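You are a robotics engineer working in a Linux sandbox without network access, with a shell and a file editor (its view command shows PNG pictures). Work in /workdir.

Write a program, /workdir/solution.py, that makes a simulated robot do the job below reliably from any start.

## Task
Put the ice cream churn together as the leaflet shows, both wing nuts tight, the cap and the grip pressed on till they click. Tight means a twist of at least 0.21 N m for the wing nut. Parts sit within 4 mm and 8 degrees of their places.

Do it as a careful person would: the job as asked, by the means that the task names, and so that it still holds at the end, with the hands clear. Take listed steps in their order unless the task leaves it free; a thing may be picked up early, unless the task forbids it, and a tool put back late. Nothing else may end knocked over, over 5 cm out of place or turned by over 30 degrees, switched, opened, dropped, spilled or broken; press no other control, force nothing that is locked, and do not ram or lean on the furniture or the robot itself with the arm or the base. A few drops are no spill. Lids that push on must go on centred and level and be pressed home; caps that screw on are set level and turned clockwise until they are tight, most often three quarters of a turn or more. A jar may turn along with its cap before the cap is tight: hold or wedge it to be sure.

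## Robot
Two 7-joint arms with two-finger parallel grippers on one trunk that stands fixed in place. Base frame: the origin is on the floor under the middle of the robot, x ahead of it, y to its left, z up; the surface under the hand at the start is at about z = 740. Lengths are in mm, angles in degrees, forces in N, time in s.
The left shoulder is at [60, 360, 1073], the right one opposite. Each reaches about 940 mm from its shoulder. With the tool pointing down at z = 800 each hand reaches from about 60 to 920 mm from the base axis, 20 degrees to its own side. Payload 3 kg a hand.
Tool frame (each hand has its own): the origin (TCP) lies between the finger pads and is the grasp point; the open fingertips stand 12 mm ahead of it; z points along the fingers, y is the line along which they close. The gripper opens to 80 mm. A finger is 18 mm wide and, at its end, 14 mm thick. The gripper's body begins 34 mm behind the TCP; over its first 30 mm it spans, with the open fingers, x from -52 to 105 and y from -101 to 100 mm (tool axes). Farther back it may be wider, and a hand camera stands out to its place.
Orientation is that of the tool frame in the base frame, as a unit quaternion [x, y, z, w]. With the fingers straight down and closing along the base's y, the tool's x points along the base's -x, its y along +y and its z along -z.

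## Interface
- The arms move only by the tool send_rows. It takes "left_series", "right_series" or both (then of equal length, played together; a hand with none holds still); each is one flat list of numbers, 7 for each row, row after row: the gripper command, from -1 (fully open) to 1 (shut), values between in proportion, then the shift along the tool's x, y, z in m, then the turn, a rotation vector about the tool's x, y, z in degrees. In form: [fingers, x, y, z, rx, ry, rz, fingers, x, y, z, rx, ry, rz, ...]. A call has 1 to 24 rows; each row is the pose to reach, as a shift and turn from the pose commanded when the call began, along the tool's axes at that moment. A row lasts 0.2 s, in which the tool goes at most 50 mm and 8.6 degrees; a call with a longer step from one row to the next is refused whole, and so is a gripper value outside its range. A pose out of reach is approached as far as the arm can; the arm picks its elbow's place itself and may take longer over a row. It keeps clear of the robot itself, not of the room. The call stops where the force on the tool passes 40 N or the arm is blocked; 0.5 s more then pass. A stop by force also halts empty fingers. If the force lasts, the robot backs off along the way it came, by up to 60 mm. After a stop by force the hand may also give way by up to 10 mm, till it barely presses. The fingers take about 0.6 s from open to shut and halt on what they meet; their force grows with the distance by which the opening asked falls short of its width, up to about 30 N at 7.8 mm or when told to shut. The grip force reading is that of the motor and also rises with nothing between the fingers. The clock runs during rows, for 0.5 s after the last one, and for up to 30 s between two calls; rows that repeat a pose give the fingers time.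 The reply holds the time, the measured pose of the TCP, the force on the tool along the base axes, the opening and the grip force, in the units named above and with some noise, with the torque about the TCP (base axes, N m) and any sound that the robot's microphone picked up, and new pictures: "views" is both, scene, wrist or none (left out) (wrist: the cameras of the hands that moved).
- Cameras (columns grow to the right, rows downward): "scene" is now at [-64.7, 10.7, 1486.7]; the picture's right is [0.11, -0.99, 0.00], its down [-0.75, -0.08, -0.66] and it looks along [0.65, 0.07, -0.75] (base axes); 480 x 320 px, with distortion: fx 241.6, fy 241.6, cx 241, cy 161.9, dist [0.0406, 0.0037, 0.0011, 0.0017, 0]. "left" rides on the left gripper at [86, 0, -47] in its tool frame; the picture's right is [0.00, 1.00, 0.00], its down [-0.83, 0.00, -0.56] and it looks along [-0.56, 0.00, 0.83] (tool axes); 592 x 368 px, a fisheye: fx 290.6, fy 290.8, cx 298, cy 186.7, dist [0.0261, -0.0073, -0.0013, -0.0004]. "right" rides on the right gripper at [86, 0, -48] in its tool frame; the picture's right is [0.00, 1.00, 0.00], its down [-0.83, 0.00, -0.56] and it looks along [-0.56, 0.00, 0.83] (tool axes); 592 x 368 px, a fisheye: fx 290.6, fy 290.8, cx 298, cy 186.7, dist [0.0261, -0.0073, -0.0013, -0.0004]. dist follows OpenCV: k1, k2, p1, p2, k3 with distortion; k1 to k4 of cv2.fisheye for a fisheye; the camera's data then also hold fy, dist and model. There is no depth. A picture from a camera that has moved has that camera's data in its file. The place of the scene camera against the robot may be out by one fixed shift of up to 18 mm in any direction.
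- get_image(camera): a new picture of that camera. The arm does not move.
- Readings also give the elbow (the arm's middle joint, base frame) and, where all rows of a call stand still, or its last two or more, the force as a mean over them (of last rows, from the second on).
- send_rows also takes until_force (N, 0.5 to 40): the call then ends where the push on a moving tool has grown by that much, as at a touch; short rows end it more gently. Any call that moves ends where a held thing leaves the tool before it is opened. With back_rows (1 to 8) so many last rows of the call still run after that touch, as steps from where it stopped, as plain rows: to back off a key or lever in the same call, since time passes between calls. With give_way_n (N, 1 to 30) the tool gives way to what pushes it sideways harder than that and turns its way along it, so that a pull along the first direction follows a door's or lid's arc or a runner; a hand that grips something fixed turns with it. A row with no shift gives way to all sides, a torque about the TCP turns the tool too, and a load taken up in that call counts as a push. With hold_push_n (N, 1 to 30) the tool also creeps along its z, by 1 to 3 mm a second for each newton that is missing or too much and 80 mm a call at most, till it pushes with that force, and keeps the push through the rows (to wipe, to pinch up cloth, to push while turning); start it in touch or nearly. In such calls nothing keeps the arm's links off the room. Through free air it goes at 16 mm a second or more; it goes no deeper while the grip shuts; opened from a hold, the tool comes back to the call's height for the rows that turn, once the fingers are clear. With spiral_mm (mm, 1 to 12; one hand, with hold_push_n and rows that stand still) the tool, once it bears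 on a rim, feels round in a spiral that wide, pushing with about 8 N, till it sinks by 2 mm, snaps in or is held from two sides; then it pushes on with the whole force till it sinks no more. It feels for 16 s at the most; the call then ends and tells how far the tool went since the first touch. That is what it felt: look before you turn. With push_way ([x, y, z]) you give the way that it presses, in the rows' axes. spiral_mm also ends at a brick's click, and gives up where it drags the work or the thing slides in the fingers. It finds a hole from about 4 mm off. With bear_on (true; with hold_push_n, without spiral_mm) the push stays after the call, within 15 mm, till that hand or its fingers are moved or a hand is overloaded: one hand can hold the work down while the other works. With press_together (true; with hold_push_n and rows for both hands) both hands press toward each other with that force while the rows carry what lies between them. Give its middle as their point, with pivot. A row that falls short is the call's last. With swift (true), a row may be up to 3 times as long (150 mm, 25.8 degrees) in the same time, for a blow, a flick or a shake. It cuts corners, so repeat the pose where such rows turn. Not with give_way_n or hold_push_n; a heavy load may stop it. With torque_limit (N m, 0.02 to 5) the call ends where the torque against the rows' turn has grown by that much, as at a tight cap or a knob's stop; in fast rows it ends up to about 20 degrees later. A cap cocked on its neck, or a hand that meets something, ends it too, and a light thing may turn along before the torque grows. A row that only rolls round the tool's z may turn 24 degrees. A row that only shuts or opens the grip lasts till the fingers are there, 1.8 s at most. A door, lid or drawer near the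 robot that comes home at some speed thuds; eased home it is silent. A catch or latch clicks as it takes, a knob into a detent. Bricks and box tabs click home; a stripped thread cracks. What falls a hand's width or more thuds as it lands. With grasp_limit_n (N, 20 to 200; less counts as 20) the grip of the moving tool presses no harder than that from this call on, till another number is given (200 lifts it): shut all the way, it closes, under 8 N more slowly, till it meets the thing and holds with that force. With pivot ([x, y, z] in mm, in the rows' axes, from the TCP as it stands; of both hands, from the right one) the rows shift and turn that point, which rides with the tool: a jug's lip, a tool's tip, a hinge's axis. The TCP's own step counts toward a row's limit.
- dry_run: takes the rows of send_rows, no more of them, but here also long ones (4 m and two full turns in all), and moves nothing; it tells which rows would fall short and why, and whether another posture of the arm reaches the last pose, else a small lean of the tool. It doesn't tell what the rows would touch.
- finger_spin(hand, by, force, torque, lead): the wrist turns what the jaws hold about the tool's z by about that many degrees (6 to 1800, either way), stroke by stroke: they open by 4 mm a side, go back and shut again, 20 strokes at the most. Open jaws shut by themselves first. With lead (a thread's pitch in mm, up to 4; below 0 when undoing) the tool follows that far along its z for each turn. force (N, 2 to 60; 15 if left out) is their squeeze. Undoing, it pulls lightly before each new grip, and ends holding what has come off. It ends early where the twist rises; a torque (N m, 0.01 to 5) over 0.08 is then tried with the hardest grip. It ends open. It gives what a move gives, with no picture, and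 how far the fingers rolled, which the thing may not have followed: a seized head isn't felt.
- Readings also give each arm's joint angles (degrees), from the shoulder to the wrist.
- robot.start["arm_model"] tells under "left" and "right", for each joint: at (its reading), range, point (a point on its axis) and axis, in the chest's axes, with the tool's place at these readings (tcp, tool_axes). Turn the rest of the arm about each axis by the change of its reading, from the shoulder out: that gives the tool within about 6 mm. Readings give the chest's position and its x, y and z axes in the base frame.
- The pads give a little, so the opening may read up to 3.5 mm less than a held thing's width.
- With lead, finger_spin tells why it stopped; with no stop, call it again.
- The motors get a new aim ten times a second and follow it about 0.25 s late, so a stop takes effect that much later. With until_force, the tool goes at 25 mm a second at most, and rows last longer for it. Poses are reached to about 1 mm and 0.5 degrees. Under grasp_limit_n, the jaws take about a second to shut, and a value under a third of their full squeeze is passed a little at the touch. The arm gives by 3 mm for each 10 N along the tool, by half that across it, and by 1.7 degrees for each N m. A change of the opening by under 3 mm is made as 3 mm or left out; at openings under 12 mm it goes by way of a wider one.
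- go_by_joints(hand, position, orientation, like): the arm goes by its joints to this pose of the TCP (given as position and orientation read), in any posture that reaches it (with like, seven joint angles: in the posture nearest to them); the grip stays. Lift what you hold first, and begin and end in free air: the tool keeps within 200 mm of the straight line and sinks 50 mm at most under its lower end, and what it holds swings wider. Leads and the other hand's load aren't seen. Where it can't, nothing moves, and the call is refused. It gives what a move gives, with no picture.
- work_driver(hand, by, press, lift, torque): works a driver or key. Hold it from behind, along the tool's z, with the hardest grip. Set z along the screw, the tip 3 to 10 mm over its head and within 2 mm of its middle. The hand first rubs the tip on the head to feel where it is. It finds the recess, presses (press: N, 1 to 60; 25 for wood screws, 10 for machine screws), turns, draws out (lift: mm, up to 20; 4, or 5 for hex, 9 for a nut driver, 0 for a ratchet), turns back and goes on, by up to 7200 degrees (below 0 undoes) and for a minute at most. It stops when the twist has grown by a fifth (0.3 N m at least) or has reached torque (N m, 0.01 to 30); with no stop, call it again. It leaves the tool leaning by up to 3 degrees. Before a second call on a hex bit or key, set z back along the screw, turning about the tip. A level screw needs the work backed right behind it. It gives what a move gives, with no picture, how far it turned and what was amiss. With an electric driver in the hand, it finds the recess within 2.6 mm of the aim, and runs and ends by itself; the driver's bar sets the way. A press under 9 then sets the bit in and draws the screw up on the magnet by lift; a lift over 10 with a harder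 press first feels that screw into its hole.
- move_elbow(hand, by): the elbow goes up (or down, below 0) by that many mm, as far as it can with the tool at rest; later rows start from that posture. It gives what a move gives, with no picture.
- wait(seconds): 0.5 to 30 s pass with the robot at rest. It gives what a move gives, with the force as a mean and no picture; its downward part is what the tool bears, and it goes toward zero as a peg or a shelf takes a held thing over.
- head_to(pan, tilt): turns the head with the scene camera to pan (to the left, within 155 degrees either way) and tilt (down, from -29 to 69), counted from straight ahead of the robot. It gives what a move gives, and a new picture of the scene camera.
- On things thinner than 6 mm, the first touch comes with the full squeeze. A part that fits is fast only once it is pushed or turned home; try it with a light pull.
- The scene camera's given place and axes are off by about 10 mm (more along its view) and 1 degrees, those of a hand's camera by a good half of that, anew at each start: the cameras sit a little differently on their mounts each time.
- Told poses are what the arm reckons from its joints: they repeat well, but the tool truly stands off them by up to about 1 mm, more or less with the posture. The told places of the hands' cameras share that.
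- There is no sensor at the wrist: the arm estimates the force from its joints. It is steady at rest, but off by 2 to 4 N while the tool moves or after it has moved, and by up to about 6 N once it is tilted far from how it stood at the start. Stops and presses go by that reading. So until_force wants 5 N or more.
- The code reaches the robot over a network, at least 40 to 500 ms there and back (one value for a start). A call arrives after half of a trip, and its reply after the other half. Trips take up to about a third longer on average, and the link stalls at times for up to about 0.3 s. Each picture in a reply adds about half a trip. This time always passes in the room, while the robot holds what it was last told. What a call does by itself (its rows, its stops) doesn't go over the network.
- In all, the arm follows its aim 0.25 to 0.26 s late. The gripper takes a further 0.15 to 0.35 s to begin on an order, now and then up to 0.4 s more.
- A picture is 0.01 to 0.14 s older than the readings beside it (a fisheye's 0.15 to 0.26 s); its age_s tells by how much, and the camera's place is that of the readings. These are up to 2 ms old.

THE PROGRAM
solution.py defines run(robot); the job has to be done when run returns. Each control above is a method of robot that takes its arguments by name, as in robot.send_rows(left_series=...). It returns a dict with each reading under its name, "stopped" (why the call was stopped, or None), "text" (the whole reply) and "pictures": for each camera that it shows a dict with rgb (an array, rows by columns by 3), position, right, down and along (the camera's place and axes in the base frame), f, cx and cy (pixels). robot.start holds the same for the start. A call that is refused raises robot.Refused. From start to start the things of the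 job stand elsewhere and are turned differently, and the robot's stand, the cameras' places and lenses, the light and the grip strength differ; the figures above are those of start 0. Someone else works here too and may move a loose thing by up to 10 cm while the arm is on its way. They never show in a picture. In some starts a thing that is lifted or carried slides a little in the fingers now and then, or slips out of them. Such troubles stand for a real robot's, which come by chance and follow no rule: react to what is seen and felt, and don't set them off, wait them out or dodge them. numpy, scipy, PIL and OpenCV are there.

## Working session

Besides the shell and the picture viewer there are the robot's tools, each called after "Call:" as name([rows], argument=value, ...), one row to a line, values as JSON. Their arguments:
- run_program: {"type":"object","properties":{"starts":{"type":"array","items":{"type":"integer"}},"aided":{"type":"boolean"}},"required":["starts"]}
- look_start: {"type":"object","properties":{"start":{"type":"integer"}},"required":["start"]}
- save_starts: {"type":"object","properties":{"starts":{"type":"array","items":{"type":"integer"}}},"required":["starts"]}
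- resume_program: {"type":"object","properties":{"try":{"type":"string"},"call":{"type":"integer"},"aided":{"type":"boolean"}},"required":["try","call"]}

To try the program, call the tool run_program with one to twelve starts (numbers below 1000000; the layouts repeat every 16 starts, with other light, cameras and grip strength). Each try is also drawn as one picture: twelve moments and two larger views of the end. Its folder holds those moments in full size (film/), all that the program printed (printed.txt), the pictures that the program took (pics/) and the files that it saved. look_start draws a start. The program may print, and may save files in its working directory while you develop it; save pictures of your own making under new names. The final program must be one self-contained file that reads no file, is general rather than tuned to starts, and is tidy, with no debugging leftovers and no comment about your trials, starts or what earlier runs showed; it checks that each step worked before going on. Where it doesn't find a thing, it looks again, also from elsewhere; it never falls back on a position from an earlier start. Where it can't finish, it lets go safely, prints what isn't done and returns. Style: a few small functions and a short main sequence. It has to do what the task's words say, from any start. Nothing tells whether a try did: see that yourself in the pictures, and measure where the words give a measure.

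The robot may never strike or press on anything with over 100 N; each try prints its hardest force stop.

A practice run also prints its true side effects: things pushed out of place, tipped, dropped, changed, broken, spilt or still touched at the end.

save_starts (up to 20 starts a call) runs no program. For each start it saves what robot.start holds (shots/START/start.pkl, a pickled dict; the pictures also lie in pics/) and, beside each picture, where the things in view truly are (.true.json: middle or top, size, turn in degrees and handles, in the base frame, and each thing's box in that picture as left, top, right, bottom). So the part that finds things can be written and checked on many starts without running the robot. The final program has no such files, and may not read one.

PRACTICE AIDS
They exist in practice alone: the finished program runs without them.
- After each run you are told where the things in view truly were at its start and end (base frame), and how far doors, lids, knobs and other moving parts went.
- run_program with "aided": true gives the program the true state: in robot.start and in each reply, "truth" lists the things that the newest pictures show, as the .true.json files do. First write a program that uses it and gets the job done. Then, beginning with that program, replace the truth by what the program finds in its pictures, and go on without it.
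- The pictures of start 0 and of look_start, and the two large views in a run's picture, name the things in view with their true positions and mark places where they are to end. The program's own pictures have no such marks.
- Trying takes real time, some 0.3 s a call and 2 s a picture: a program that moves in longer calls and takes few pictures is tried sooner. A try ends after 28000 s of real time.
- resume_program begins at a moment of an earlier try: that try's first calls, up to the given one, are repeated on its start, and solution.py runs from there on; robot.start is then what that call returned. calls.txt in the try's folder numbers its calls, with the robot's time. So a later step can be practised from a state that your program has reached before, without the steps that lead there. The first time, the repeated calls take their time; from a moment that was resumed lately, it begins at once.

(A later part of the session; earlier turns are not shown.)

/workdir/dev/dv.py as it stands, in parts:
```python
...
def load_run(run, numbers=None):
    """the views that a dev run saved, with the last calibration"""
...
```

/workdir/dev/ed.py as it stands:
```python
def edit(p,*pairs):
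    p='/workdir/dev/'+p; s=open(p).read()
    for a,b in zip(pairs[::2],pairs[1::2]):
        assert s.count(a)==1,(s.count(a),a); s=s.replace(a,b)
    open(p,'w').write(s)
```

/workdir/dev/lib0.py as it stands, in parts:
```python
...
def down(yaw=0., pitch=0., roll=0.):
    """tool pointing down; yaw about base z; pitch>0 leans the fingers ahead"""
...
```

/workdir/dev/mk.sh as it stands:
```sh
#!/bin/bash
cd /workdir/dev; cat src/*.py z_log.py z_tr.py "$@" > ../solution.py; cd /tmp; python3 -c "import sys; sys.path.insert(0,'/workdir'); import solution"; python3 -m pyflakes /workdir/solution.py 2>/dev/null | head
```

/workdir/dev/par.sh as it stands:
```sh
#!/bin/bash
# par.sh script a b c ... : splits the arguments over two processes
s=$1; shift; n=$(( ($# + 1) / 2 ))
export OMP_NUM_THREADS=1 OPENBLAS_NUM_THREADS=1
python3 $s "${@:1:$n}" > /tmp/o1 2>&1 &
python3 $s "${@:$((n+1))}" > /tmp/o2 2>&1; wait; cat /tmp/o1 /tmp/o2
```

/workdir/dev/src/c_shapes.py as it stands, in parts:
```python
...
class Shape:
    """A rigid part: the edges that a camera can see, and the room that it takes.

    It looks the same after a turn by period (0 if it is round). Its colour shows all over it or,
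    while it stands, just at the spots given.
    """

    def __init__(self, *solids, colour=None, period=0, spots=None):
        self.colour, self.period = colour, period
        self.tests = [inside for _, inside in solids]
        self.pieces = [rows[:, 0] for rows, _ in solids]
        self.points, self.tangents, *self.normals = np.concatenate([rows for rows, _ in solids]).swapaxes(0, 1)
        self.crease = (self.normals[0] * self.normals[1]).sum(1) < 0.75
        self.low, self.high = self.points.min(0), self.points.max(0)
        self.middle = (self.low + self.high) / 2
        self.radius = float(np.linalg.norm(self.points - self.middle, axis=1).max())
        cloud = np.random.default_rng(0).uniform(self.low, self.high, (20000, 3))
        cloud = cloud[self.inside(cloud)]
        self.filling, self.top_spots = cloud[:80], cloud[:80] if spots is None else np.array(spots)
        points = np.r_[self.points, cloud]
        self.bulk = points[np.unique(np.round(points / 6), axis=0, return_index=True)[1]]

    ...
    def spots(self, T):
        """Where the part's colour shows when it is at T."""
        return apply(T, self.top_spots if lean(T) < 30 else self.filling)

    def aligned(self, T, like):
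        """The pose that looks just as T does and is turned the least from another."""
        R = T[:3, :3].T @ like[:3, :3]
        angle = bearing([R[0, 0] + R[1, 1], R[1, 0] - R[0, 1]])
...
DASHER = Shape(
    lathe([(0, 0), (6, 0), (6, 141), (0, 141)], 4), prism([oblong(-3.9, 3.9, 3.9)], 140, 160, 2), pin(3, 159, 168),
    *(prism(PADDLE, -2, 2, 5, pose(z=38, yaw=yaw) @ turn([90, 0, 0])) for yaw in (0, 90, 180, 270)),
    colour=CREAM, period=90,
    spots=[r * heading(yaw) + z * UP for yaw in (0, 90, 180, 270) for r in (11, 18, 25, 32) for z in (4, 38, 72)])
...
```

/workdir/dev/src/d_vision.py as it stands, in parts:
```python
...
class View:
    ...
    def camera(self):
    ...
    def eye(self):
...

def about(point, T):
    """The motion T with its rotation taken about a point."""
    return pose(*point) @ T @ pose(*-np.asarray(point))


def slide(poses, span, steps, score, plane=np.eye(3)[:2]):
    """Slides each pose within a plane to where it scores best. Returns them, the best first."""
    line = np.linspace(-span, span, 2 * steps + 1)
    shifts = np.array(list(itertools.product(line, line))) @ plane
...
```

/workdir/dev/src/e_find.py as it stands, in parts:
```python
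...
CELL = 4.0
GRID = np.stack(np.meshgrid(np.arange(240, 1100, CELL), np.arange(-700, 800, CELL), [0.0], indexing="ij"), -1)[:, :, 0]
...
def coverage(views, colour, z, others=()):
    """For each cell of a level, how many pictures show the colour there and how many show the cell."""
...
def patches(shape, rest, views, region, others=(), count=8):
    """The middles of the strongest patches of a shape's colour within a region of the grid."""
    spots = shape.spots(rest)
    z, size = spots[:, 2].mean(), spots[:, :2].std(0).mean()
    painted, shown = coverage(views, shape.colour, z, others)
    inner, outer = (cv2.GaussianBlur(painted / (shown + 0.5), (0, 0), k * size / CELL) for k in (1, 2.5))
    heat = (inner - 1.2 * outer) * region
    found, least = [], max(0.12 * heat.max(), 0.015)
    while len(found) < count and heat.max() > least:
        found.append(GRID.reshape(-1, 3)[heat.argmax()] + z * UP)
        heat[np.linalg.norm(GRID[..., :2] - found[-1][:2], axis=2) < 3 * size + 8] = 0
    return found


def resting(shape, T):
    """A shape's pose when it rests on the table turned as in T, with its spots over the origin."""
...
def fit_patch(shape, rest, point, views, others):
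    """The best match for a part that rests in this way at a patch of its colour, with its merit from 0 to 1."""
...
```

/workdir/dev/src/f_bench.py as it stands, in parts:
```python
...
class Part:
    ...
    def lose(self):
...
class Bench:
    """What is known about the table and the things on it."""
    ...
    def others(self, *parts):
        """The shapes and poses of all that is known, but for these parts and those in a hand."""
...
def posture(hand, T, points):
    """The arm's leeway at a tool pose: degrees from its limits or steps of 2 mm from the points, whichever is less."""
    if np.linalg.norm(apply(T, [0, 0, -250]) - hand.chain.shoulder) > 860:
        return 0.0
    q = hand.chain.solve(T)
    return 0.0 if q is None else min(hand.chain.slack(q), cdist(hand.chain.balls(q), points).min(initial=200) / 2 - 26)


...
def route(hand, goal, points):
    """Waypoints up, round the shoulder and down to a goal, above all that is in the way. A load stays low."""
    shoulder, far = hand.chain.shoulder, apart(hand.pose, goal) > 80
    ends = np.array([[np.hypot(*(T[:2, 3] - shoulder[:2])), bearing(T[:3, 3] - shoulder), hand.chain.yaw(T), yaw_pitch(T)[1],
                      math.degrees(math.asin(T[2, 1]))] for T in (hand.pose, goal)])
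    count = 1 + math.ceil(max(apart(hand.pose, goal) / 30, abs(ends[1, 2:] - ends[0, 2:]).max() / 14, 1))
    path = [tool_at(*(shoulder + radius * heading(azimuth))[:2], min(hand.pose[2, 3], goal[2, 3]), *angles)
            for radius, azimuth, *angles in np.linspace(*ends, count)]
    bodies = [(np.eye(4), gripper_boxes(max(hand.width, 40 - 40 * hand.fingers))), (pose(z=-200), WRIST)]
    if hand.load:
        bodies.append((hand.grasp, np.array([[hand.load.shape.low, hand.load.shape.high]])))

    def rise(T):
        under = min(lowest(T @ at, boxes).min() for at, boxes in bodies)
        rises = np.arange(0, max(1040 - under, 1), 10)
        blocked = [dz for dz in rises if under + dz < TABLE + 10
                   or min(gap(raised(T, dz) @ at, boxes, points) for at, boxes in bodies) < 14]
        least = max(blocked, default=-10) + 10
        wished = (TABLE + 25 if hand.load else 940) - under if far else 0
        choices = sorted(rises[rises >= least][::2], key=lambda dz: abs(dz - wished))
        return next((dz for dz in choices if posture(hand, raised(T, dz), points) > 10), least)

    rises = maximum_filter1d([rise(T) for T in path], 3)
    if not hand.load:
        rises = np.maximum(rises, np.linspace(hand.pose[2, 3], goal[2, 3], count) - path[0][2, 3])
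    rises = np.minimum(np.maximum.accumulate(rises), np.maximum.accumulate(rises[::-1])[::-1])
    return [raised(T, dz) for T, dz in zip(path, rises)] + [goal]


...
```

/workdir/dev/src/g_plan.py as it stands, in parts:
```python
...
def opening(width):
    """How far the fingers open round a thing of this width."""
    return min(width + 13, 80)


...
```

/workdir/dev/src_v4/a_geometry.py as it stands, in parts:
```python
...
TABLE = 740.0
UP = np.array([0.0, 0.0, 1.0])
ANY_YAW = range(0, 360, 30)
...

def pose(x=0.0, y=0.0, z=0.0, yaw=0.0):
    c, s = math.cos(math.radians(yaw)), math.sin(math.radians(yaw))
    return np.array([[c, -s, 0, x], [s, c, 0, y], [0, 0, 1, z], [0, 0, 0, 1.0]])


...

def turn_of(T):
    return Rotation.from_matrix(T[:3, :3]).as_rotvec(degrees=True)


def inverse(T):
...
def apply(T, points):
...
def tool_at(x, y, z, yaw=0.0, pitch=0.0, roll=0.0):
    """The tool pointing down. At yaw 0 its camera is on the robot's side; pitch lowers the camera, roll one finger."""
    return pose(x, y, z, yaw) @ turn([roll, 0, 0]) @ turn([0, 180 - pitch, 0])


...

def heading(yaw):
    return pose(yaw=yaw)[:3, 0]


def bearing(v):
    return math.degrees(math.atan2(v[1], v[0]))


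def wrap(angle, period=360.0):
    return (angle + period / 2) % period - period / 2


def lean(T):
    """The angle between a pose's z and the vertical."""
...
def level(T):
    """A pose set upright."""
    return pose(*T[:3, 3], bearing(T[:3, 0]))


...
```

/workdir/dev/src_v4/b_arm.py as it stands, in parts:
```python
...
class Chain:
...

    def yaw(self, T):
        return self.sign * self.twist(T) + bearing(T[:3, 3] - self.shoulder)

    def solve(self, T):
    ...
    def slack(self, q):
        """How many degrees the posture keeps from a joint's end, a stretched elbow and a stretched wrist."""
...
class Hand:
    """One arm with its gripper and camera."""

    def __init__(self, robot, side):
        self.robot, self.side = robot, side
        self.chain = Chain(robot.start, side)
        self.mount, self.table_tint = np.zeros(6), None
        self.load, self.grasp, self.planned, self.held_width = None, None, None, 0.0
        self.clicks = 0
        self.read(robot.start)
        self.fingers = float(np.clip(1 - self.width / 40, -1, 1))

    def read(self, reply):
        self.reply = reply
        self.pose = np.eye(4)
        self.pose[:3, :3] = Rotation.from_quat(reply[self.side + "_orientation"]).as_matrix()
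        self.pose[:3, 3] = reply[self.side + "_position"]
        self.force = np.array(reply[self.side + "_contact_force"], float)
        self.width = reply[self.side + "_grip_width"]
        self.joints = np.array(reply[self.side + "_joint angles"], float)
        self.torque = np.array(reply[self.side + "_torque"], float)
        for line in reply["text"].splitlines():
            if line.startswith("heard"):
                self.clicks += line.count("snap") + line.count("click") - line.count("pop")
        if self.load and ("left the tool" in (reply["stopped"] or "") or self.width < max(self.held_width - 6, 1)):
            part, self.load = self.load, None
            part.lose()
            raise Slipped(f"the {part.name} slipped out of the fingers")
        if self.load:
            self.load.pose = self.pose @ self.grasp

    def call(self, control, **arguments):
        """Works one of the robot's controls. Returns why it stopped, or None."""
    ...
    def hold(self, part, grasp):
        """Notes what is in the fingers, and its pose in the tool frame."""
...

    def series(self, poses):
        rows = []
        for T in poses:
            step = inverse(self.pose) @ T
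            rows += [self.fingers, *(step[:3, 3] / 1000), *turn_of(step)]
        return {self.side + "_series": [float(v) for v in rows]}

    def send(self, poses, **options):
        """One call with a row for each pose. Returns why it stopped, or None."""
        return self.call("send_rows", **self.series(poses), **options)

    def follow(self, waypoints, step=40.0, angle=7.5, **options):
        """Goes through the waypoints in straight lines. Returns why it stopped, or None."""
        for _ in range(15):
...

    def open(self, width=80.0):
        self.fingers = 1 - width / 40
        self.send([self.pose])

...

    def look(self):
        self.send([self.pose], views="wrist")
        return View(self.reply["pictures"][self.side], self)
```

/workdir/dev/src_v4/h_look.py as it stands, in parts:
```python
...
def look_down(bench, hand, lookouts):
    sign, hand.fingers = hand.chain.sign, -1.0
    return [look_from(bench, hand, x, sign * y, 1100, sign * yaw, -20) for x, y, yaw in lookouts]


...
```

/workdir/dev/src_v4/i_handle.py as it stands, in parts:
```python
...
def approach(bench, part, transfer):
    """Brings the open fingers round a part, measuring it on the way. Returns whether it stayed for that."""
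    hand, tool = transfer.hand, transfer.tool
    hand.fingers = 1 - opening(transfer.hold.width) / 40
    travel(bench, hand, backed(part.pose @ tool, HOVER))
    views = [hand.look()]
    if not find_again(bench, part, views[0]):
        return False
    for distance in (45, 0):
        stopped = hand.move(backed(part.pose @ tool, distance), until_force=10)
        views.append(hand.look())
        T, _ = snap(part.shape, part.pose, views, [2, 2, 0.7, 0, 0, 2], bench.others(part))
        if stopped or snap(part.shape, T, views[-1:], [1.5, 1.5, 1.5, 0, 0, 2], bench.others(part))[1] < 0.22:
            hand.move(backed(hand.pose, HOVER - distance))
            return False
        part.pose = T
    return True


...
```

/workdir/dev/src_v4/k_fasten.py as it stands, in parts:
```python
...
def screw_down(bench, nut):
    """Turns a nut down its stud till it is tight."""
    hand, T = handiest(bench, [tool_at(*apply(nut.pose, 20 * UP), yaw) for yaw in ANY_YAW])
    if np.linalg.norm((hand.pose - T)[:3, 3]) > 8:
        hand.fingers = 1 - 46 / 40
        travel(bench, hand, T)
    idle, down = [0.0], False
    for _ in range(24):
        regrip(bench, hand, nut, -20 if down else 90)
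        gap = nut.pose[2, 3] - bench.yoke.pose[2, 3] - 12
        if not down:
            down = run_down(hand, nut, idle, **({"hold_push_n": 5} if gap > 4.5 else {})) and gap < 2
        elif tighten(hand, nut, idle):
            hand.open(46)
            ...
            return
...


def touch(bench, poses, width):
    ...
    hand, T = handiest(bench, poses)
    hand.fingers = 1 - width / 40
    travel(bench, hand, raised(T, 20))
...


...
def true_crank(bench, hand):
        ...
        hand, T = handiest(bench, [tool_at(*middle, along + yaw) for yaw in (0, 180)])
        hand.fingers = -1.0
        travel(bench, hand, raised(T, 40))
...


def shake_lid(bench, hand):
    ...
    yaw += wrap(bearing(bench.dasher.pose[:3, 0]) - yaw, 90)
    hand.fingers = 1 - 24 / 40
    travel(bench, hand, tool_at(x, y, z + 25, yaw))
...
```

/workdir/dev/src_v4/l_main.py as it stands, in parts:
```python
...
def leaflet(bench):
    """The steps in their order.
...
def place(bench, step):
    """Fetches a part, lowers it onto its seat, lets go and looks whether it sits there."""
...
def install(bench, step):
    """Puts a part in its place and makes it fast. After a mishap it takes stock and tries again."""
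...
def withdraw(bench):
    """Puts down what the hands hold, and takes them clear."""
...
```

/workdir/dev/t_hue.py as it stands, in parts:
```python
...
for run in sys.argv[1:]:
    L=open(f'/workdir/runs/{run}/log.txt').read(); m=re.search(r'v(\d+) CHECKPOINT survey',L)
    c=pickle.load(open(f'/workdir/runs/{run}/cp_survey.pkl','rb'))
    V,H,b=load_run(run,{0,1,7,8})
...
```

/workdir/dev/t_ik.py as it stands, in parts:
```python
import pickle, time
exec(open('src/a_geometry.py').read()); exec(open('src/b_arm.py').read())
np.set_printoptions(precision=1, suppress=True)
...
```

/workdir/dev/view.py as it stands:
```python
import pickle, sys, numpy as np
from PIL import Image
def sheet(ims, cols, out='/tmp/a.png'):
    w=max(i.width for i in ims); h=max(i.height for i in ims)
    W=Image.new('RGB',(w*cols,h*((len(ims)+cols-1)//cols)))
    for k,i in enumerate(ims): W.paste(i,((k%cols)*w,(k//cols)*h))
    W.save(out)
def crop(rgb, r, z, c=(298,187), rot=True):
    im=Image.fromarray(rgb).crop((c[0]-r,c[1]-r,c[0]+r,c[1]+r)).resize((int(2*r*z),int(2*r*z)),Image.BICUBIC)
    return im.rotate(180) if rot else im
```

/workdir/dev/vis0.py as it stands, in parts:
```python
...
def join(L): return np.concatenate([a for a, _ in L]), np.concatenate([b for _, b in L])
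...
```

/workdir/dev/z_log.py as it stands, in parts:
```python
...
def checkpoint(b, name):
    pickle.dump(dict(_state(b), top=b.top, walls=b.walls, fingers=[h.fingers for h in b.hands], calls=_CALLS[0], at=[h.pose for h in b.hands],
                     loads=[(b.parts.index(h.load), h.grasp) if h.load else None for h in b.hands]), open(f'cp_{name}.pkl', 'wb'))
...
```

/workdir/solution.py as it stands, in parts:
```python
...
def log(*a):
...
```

View /tmp/a.png

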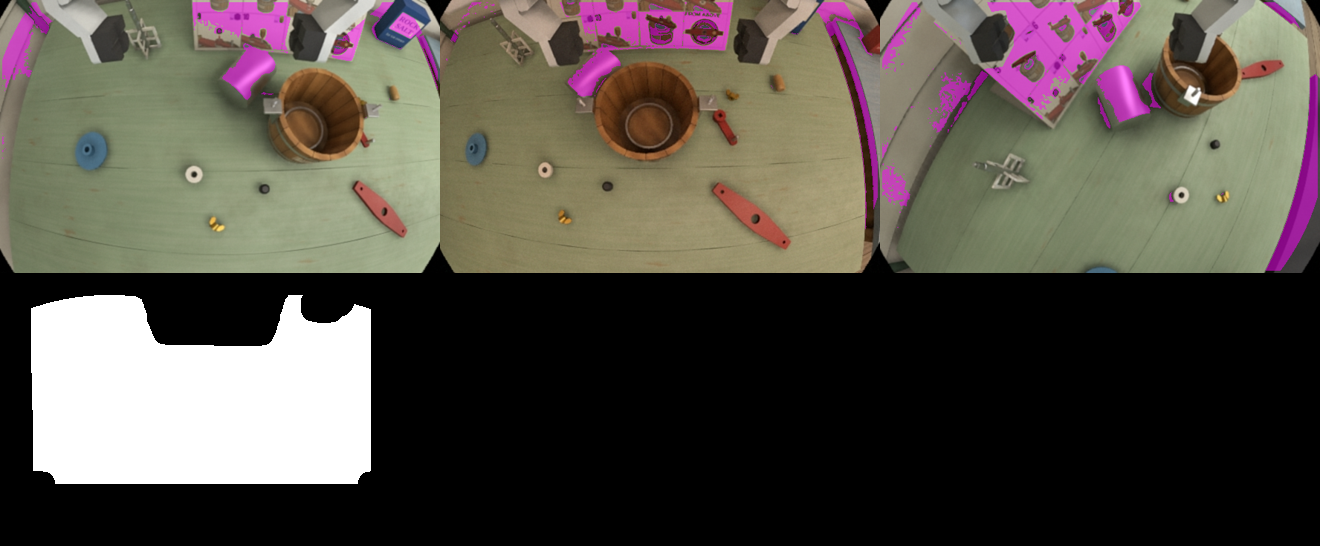

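```bash
cd /workdir/dev; python3 - <<'E'
from ed import edit
edit('src/c_shapes.py','''        """Where the part's colour shows when it is at T."""
        return apply(T, self.top_spots if lean(T) < 30 else self.filling)
''','''        """Where the part's colour shows when it is at T."""
        if lean(T) < 30:
            return apply(T, self.top_spots)
        heights = self.filling @ T[2, :3]
        return apply(T, self.filling[np.argsort(heights < heights.max() - 20, kind="stable")[:80]])
''','self.filling, self.top_spots = cloud[:80],','self.filling, self.top_spots = cloud[:400],',
'Its colour shows all over it or,\n    while it stands, just at the spots given.','Its colour shows all over its\n    upper side or, while it stands, just at the spots given.')
E
python3 t_lc3.py; python3 t_lc2.py
```

```text
[[720.0, 36.0], [1000.0, 248.0], [336.0, -684.0], [904.0, -616.0], [456.0, -648.0], [812.0, 672.0], [712.0, -644.0], [624.0, -640.0]]
[21, 22, 23] 0.6591261137761355 (0.7903274986814346, 0.9833333333333333) 0.5494818678838006
[0.66, 0.0, 0.39, 0.0, 0.51, 0.0, 0.37, 0.33]
[[400.0, -568.0], [724.0, 40.0], [256.0, 156.0], [256.0, -312.0], [256.0, -224.0], [256.0, 68.0], [256.0, -40.0], [256.0, -136.0]]
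[25] 0.5763720747955953 (0.7918475115740741, 1.0) 0.4196654227528259
[0.0, 0.6, 0.0, 0.0, 0.0, 0.0, 0.0, 0.0]
(21, 22, 23, 24) 0.66 (array([727.47,  35.32, 780.41]), array([ 0.77, -0.63, -0.  ]))
(21,) 0.63 (array([728.21,  34.89, 780.19]), array([ 0.77, -0.63,  0.  ]))
(25,) 0.60 (array([727.8 ,  35.34, 779.92]), array([-0.77,  0.64,  0.  ]))
(28,) 0.64 (array([ 849.94, -196.87,  780.16]), array([-0.01, -1.  ,  0.  ]))
```

```bash
cd /workdir/dev; cat > e22.py <<'E'
def run(robot):
    b = Bench(robot); c = pickle.load(open('/workdir/runs/045_start70/cp_survey.pkl', 'rb'))
    for p, (T, f) in zip(b.parts, c['parts']): p.pose, p.fitted = T, f
    for h, m, t in zip(b.hands, c['mount'], c['tint']): h.mount, h.table_tint = m, t
    b.top, b.walls = c['top'], c['walls']; b.can.lose()
    try: install(b, leaflet(b)[0])
    except Failed as e: print(e)
    withdraw(b)
E
./mk.sh e22.py; R=$(cd ../runs; ls -d 050_start* 045_start* 040_start*| grep -v "t68\|t1010"); time LEVEL=0 ./par.sh t_bright.py $R | grep -v "\[\]"
```

```text
050_start2050 left top 1.00 ['dasher WRONG']
real	2m7.055s
user	4m3.127s
sys	0m1.187s
```

Call:
resume_program(try="045_start70", call=43)

```text
start 70: the program ran to its end; ended at 319 s after 82 calls; force stops 0; side effects: none; picture: runs/051_start70/film.png
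truly, at the start (base frame, mm): churn tub middle [624.0, -81.0, 822.0], turned -90.0 degrees; cream can middle [609.0, 250.0, 792.0], turned -107.0 degrees; churn dasher middle [840.0, 271.0, 824.0], turned -176.0 degrees; can lid middle [574.0, 378.0, 752.0], turned 38.0 degrees; churn yoke middle [426.0, -297.0, 746.0], turned -131.0 degrees; bearing bush middle [531.0, 140.0, 750.0], turned -84.0 degrees; churn crank middle [621.0, -243.0, 759.0], turned -152.0 degrees; wing nut middle [432.0, 98.0, 746.0], turned 45.0 degrees; wing nut middle [697.0, -267.0, 746.0], turned 63.0 degrees; shaft cap middle [503.0, 3.0, 748.0], turned 18.0 degrees; crank grip middle [732.0, -395.0, 752.0], turned 5.0 degrees
truly, at the end (base frame, mm): churn tub middle [591.0, -59.0, 822.0], turned -86.0 degrees; cream can middle [591.0, -59.0, 806.0], turned -65.0 degrees; churn dasher middle [840.0, 271.0, 824.0], turned -176.0 degrees; can lid middle [574.0, 378.0, 752.0], turned 38.0 degrees; churn yoke middle [426.0, -297.0, 746.0], turned -131.0 degrees; bearing bush middle [531.0, 140.0, 750.0], turned -84.0 degrees; churn crank middle [621.0, -243.0, 759.0], turned -152.0 degrees; wing nut middle [432.0, 98.0, 746.0], turned 45.0 degrees; wing nut middle [697.0, -267.0, 746.0], turned 63.0 degrees; shaft cap middle [503.0, 3.0, 748.0], turned 18.0 degrees; crank grip middle [732.0, -395.0, 752.0], turned 5.0 degrees
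```

```bash
cd /workdir/dev; sed 's/the force on the tool changed by as much as was asked/touch/' ../runs/051_start70/log.txt | cut -c1-170 | head -32; cat > t_d2.py <<'E'
from dv import *
V,H,b=load_run('050_start2050',set(range(14))); c=pickle.load(open('/workdir/runs/050_start2050/cp_survey.pkl','rb'))
for p,(T,_) in zip(b.parts,c['parts']): p.pose=T
b.top=c['top']; b.cap.pose=None; views=list(V.values()); rest=resting(DASHER,np.eye(4)); print(b.dasher.pose[:3,3])
for p in patches(DASHER,rest,views,b.top,b.others(b.dasher))[:3]:
    m,T=fit_patch(DASHER,rest,p,views,b.others(b.dasher)); print(p,m,T is not None and T[:3,3])
E
python3 t_d2.py
```

```text
129 #6 v2 inspect right can -> False <621.2 -83.4 756.2 y-90.2 l1.7> tub <622.8 -81.4 740.2 y-90.2 l0.0>
129 #6 v2 seated right -> False
157 #16 v6 find -> None
157 #16 v6 look_for -> None <686.7 68.9 780.5 y50.6 l90.0>
157 #16 v6 roomier_place can -> Tr(right yp[90. -0.] w24 goal<592.0 -92.0 740.0 y-90.2 l0.0>) c9
172 #20 v7 shut 24.10
179 #24 v8 churn MOVED <594.9 -91.4 740.0 y-89.4 l0.0> <604.2 -89.1 739.7 y-86.2 l0.0>
179 #24 v8 drag_churn -> None <604.2 -89.1 739.7 y-86.2 l0.0>
179 #24 v8 make_room can -> True real 22
179 #24 v8 roomier_place can -> Tr(right yp[94. -0.] w24 goal<592.0 -60.0 740.0 y-86.2 l0.0>) c9
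188 #28 v9 shut 24.10
194 #32 v10 drag_churn -> None <590.4 -59.1 739.7 y-86.5 l0.0>
194 #32 v10 make_room can -> True real 17
194 #32 v10 plan can <686.7 68.9 780.5 y50.6 l90.0> (Tr(right yp[180. -90.] w80 goal<600.0 236.0 740.0 y90.0 l0.0>) c285 False)
212 #34 v11 find_again can -> True <686.8 67.9 780.2 y50.6 l90.0>
220 #38 v13 approach can -> True <686.7 67.9 780.3 y50.7 l90.0>
222 #39 v13 shut 79.00
223 #40 v13 take can -> True w 78.50
231 #43 v14 measure_load right -> 0.72 [-93.02, 3.16, 23.15, -63.33, -61.67, 72.24]
239 #47 v14 set_down right -> None
239 #47 v14 plan can <614.9 232.6 740.0 y89.9 l0.0> (Tr(left yp[-41.   0.] w3 goal<590.4 -59.1 753.7 y93.5 l0.0>) c24 True)
256 #51 v15 find_again can -> True <617.9 235.2 739.4 y89.9 l0.0>
264 #55 v17 approach can -> True <618.1 235.5 739.7 y89.9 l0.0>
266 #56 v17 shut 4.50
268 #58 v18 measure_load left -> 0.68 [-0.41, -37.03, 99.66, 0.09, -0.6, -135.0]
268 #58 v18 take can -> True w 4.50
277 #61 v19 measure_load left -> 0.73 [-0.13, -36.99, 99.83, -0.14, -0.59, -135.0]
283 #63 v20 measure_load left -> 0.56 [0.05, -37.09, 99.83, -0.27, -0.38, -135.0]
288 #65 v21 measure_load left -> 0.67 [0.3, -36.54, 99.19, 0.05, -0.82, -135.0]
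288 #65 v21 sight left tub -> <591.1 -58.4 754.0 y93.7 l0.0> tub <591.1 -58.4 740.0 y-86.3 l0.0>
295 #69 v21 steer left -> None off 0.02 0.23 12.4 [-0.3 -1.4 -0.9]
299 #71 v22 measure_load left -> 0.65 [0.24, -36.48, 99.21, 0.25, -0.69, -135.0]
[755.01 253.74 741.34]
[836. -56. 778.] 0.4111590235212286 [860.08 -62.03 739.75]
[ 836. -140.  778.] 0.31279787924115754 [ 868.31 -138.69  740.2 ]
[840.  40. 778.] 0.42774651077471615 [890.84  49.24 739.82]
```

```bash
cd /workdir/dev; sed -i 's/\[:3\]:$/:/' t_d2.py; python3 t_d2.py; python3 - <<'E'
from ed import edit
edit('src/f_bench.py','''    return 0.0 if q is None else min(hand.chain.slack(q), cdist(hand.chain.balls(q), points).min(initial=200) / 2 - 26)
''','''    if q is None:
        return 0.0
    balls = hand.chain.balls(q)
    return min(hand.chain.slack(q), (cdist(balls, points).min(initial=200) - 52) / 2, balls[:, 2].min() - 52 - TABLE)
''','''degrees from its limits or steps of 2 mm from the points, whichever is less.''','''degrees from its limits or its distance from the points or the table.''')
E
python3 sv.py 440 3 '050_2050/dasher:0' 'dasher:1' 1
```

```text
[755.01 253.74 741.34]
[836. -56. 778.] 0.4111590235212286 [860.08 -62.03 739.75]
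[ 836. -140.  778.] 0.31279787924115754 [ 868.31 -138.69  740.2 ]
[840.  40. 778.] 0.42774651077471615 [890.84  49.24 739.82]
[256.  28. 778.] 0.0 False
[752. 252. 778.] 0.5403241053744305 [755.04 253.78 741.31]
[792. 296. 778.] 0.6360126182644579 [761.68 245.61 739.53]
[292. 376. 778.] 0.0 False
[308. 260. 778.] 0.0 False
```

```bash
cd /workdir/dev; cat > t_rank.py <<'E'
from dv import *
import re
def patches2(shape, rest, views, region, others=(), count=8):
    spots = shape.spots(rest)
    z, size = spots[:, 2].mean(), spots[:, :2].std(0).mean()
    painted, shown = coverage(views, shape.colour, z, others)
    inner, outer = (cv2.GaussianBlur(painted / (shown + 0.5), (0, 0), k * size / CELL) for k in (1, 2.5))
    heat = inner - 1.2 * outer
    heat *= region & (heat == cv2.dilate(heat, np.ones((3, 3))))
    found, least = [], max(0.12 * heat.max(), 0.015)
    while len(found) < count and heat.max() > least:
        found.append(GRID.reshape(-1, 3)[heat.argmax()] + z * UP)
        heat[np.linalg.norm(GRID[..., :2] - found[-1][:2], axis=2) < 3 * size + 8] = 0
    return found
res=collections.defaultdict(list)
for run in sys.argv[1:]:
    L=open(f'/workdir/runs/{run}/log.txt').read(); m=re.search(r'v(\d+) CHECKPOINT survey',L)
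    V,H,b=load_run(run,set(range(14))); c=pickle.load(open(f'/workdir/runs/{run}/cp_survey.pkl','rb')); views=list(V.values()); b.top=c['top']
    b.tub.pose=c['parts'][0][0]
    for p,(T,_) in list(zip(b.parts,c['parts']))[1:]:
        rest=resting(p.shape,min(p.rests,key=lambda r:abs(lean(r)-lean(T))))
        for j,f in enumerate((patches,patches2)):
            ps=f(p.shape,rest,views,b.top,b.others(p),20)
            res[p.name,j].append(next((i for i,q in enumerate(ps) if np.linalg.norm((q-p.shape.spots(T).mean(0))[:2])<8+p.shape.radius/3),99))
        p.pose=T
for k in sorted(res): print(k,sorted(res[k])[-6:])
E
./par.sh t_rank.py $(cd ../runs; ls -d 050_start* 045_start* 040_start*| grep -v "t68\|t1010") | grep -v "0, 0\]"
```

```text
('dasher', 0) [2, 2, 3, 3, 3, 4]
('dasher', 1) [1, 1, 1, 2, 2, 3]
('cap', 0) [0, 0, 0, 0, 0, 2]
('cap', 1) [0, 0, 0, 0, 0, 2]
('crank', 0) [0, 0, 0, 0, 0, 99]
('crank', 1) [0, 0, 0, 0, 0, 99]
('dasher', 0) [1, 2, 2, 2, 3, 4]
('dasher', 1) [1, 1, 2, 2, 2, 2]
('wing nut', 0) [0, 0, 0, 0, 0, 1]
('wing nut', 1) [0, 0, 0, 0, 0, 1]
```

```bash
cd /workdir/dev; python3 - <<'E'
from ed import edit
edit('src/e_find.py','''    heat = (inner - 1.2 * outer) * region
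''','''    heat = inner - 1.2 * outer
    heat *= region & (heat == cv2.dilate(heat, np.ones((3, 3))))
''')
import glob,re,collections
res=collections.defaultdict(list); runs=0; hit=0
for f in sorted(glob.glob('/workdir/runs/0[345][0-9]_start*/log.txt')):
    if not 33<=int(f.split('/')[3][:3])<=50: continue
    L=open(f).read().split('\n'); runs+= 'CHECKPOINT survey' in ' '.join(L); any_=False
    for i,l in enumerate(L):
        m=re.search(r'(\w+) FAILED the (.*) slipped',l)
        if m and 'FAILED' not in L[i-1]:
            any_=True; z=re.search(r' z (\S+)$',L[i-1]); lf=next((q for q in L[i:] if ' look_for ' in q),'')
            ln=re.search(r' l(\d+)',lf.split('look_for')[-1]); res[m.group(2)].append('%s%s>%s'%(m.group(1)[:3],z and int(float(z.group(1)))-740,ln.group(1) if ln else 'LOST'))
    hit+=any_
print(runs,hit)
for k,v in res.items(): print(k,len(v),' '.join(v))
E
```

```text
54 17
can 4 sig216>0 sig244>0 sig210>90 sig160>0
dasher 2 sig190>90 sig210>0
wing nut 18 pla29>100 set52>0 set56>100 sig36>0 set87>0 set48>100 set48>100 set51>100 set55>100 set71>100 set105>100 set48>100 tak28>100 set58>100 sig76>100 set50>100 set75>100 set52>100
grip 9 set63>90 setNone>90 set53>0 set101>90 set52>90 set50>90 sig200>90 set161>90 sig83>90
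yoke 5 sig123>0 sig81>0 sig57>0 sig64>0 tak33>0
lid 4 sig128>0 sig97>0 sig66>0 tak45>0
bush 1 sig42>0
crank 1 sig56>0
```

```bash
cd /workdir/dev; rm -rf src_v4; cp -r src src_v4; awk 'length>120{print FILENAME": "FNR": "length}' src/*.py | wc -l
python3 - <<'E'
from ed import edit
edit('src/a_geometry.py',
'''def pose(x=0.0, y=0.0, z=0.0, yaw=0.0):
''','''def pose(x=0.0, y=0.0, z=0.0, yaw=0.0):
    """An upright pose."""
''',
'''def turn_of(T):
''','''def about(point, T):
    """The motion T with its rotation taken about a point."""
    return pose(*point) @ T @ pose(*-np.asarray(point))


def turn_of(T):
    """A pose's rotation vector in degrees."""
''',
'''def heading(yaw):
''','''def heading(yaw):
    """The level unit vector at a yaw."""
''',
'''def bearing(v):
''','''def bearing(v):
    """The yaw of a vector."""
''',
'''def wrap(angle, period=360.0):''','''def yaw_of(T):
    """The yaw of a pose's x axis."""
    return bearing(T[:3, 0])


def wrap(angle, period=360.0):''',
'return pose(*T[:3, 3], bearing(T[:3, 0]))','return pose(*T[:3, 3], yaw_of(T))',
'''    """The tool pointing down. At yaw 0 its camera is on the robot's side; pitch lowers the camera, roll one finger."""
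''','''    """The tool pointing down. At yaw 0 its camera is on the robot's side; pitch lowers it, roll lowers a finger."""
''')
edit('src/b_arm.py',
'''    def yaw(self, T):
''','''    def yaw(self, T):
        """The tool's yaw, counted in the same way."""
''',
'''    """One arm with its gripper and camera."""
''','''    """One arm with its gripper and camera.

    mount is how far the camera truly sits off its told place. load is the part in the fingers, grasp its
    measured pose in the tool frame and planned the one that was aimed at.
    """
''',
'''    def read(self, reply):
''','''    def read(self, reply):
        """Takes in the readings of a reply, and notices if the held part is gone."""
''',
'''    def series(self, poses):
        rows = []
        for T in poses:
            step = inverse(self.pose) @ T
            rows += [self.fingers, *(step[:3, 3] / 1000), *turn_of(step)]
        return {self.side + "_series": [float(v) for v in rows]}

    def send(self, poses, **options):
        """One call with a row for each pose. Returns why it stopped, or None."""
        return self.call("send_rows", **self.series(poses), **options)
''','''    def send(self, poses, **options):
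        """One call with a row for each pose. Returns why it stopped, or None."""
        steps = [inverse(self.pose) @ T for T in poses]
        rows = [float(v) for step in steps for v in (1 - self.jaws / 40, *step[:3, 3] / 1000, *turn_of(step))]
        return self.call("send_rows", **{self.side + "_series": rows}, **options)
''',
'''        self.fingers = float(np.clip(1 - self.width / 40, -1, 1))
''','''        self.jaws = float(np.clip(self.width, 0, WIDE))
''',
'''    measured pose in the tool frame and planned the one that was aimed at.
''','''    measured pose in the tool frame and planned the one that was aimed at. jaws is the opening asked for.
''',
'''    def open(self, width=80.0):
        self.fingers = 1 - width / 40
''','''    def open(self, width=WIDE):
        self.jaws = width
''',
'''    def look(self):
''','''    def look(self):
        """A picture taken at rest."""
''')
edit('src/a_geometry.py','UP = np.array','WIDE = 80.0\nUP = np.array')
import re,glob
for f in glob.glob('/workdir/dev/src/*.py'):
    s=open(f).read(); t=s
    t=re.sub(r'bearing\(((?:[a-z_]+\.)*(?:pose|goal)|T|home)\[:3, 0\]\)',r'yaw_of(\1)',t) if 'a_geom' not in f else t
    t=t.replace('hand.fingers = 1 - opening(transfer.hold.width) / 40','hand.jaws = opening(transfer.hold.width)').replace('hand.fingers = -1.0','hand.jaws = WIDE').replace('hand.fingers = 1 - 46 / 40','hand.jaws = 46').replace('hand.fingers = 1 - width / 40','hand.jaws = width').replace('hand.fingers = 1 - 24 / 40','hand.jaws = 24').replace('40 - 40 * hand.fingers','hand.jaws').replace('sign, hand.fingers = hand.chain.sign, -1.0','sign, hand.jaws = hand.chain.sign, WIDE').replace('min(width + 13, 80)','min(width + 13, WIDE)')
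    if t!=s: open(f,'w').write(t)
E
grep -n "\.fingers" src/*.py z_*.py; sed -i 's/h\.fingers/h.jaws/g' z_log.py; grep -n "bearing(.*\[:3, 0\])" src/*.py; awk 'length>120{print FILENAME": "FNR": "$0}' src/[abc]*.py
```

```text
30
z_log.py:47:    pickle.dump(dict(_state(b), top=b.top, walls=b.walls, fingers=[h.fingers for h in b.hands], calls=_CALLS[0], at=[h.pose for h in b.hands],
z_log.py:54:        h.mount, h.table_tint, h.fingers = m, t, f
src/a_geometry.py:97:    return bearing(T[:3, 0])
src/j_job.py:134:    return abs(bearing((inverse(bench.tub.pose) @ bench.crank.pose)[:3, 0]))
src/c_shapes.py: 172: PADDLE = [oblong(4, 35, 38), [(5.6, -30), (28.4, -30), (28.4, -4), (5.6, -4)], [(5.6, 4), (28.4, 4), (28.4, 30), (5.6, 30)]]
src/c_shapes.py: 199: GRIP = Shape(lathe([(4.5, 0), (8.9, 0), (12.5, 12), (12.5, 36.4), (10, 40), (0.1, 40), (0.1, 31), (4.5, 31)], 2), colour=BEECH)
```

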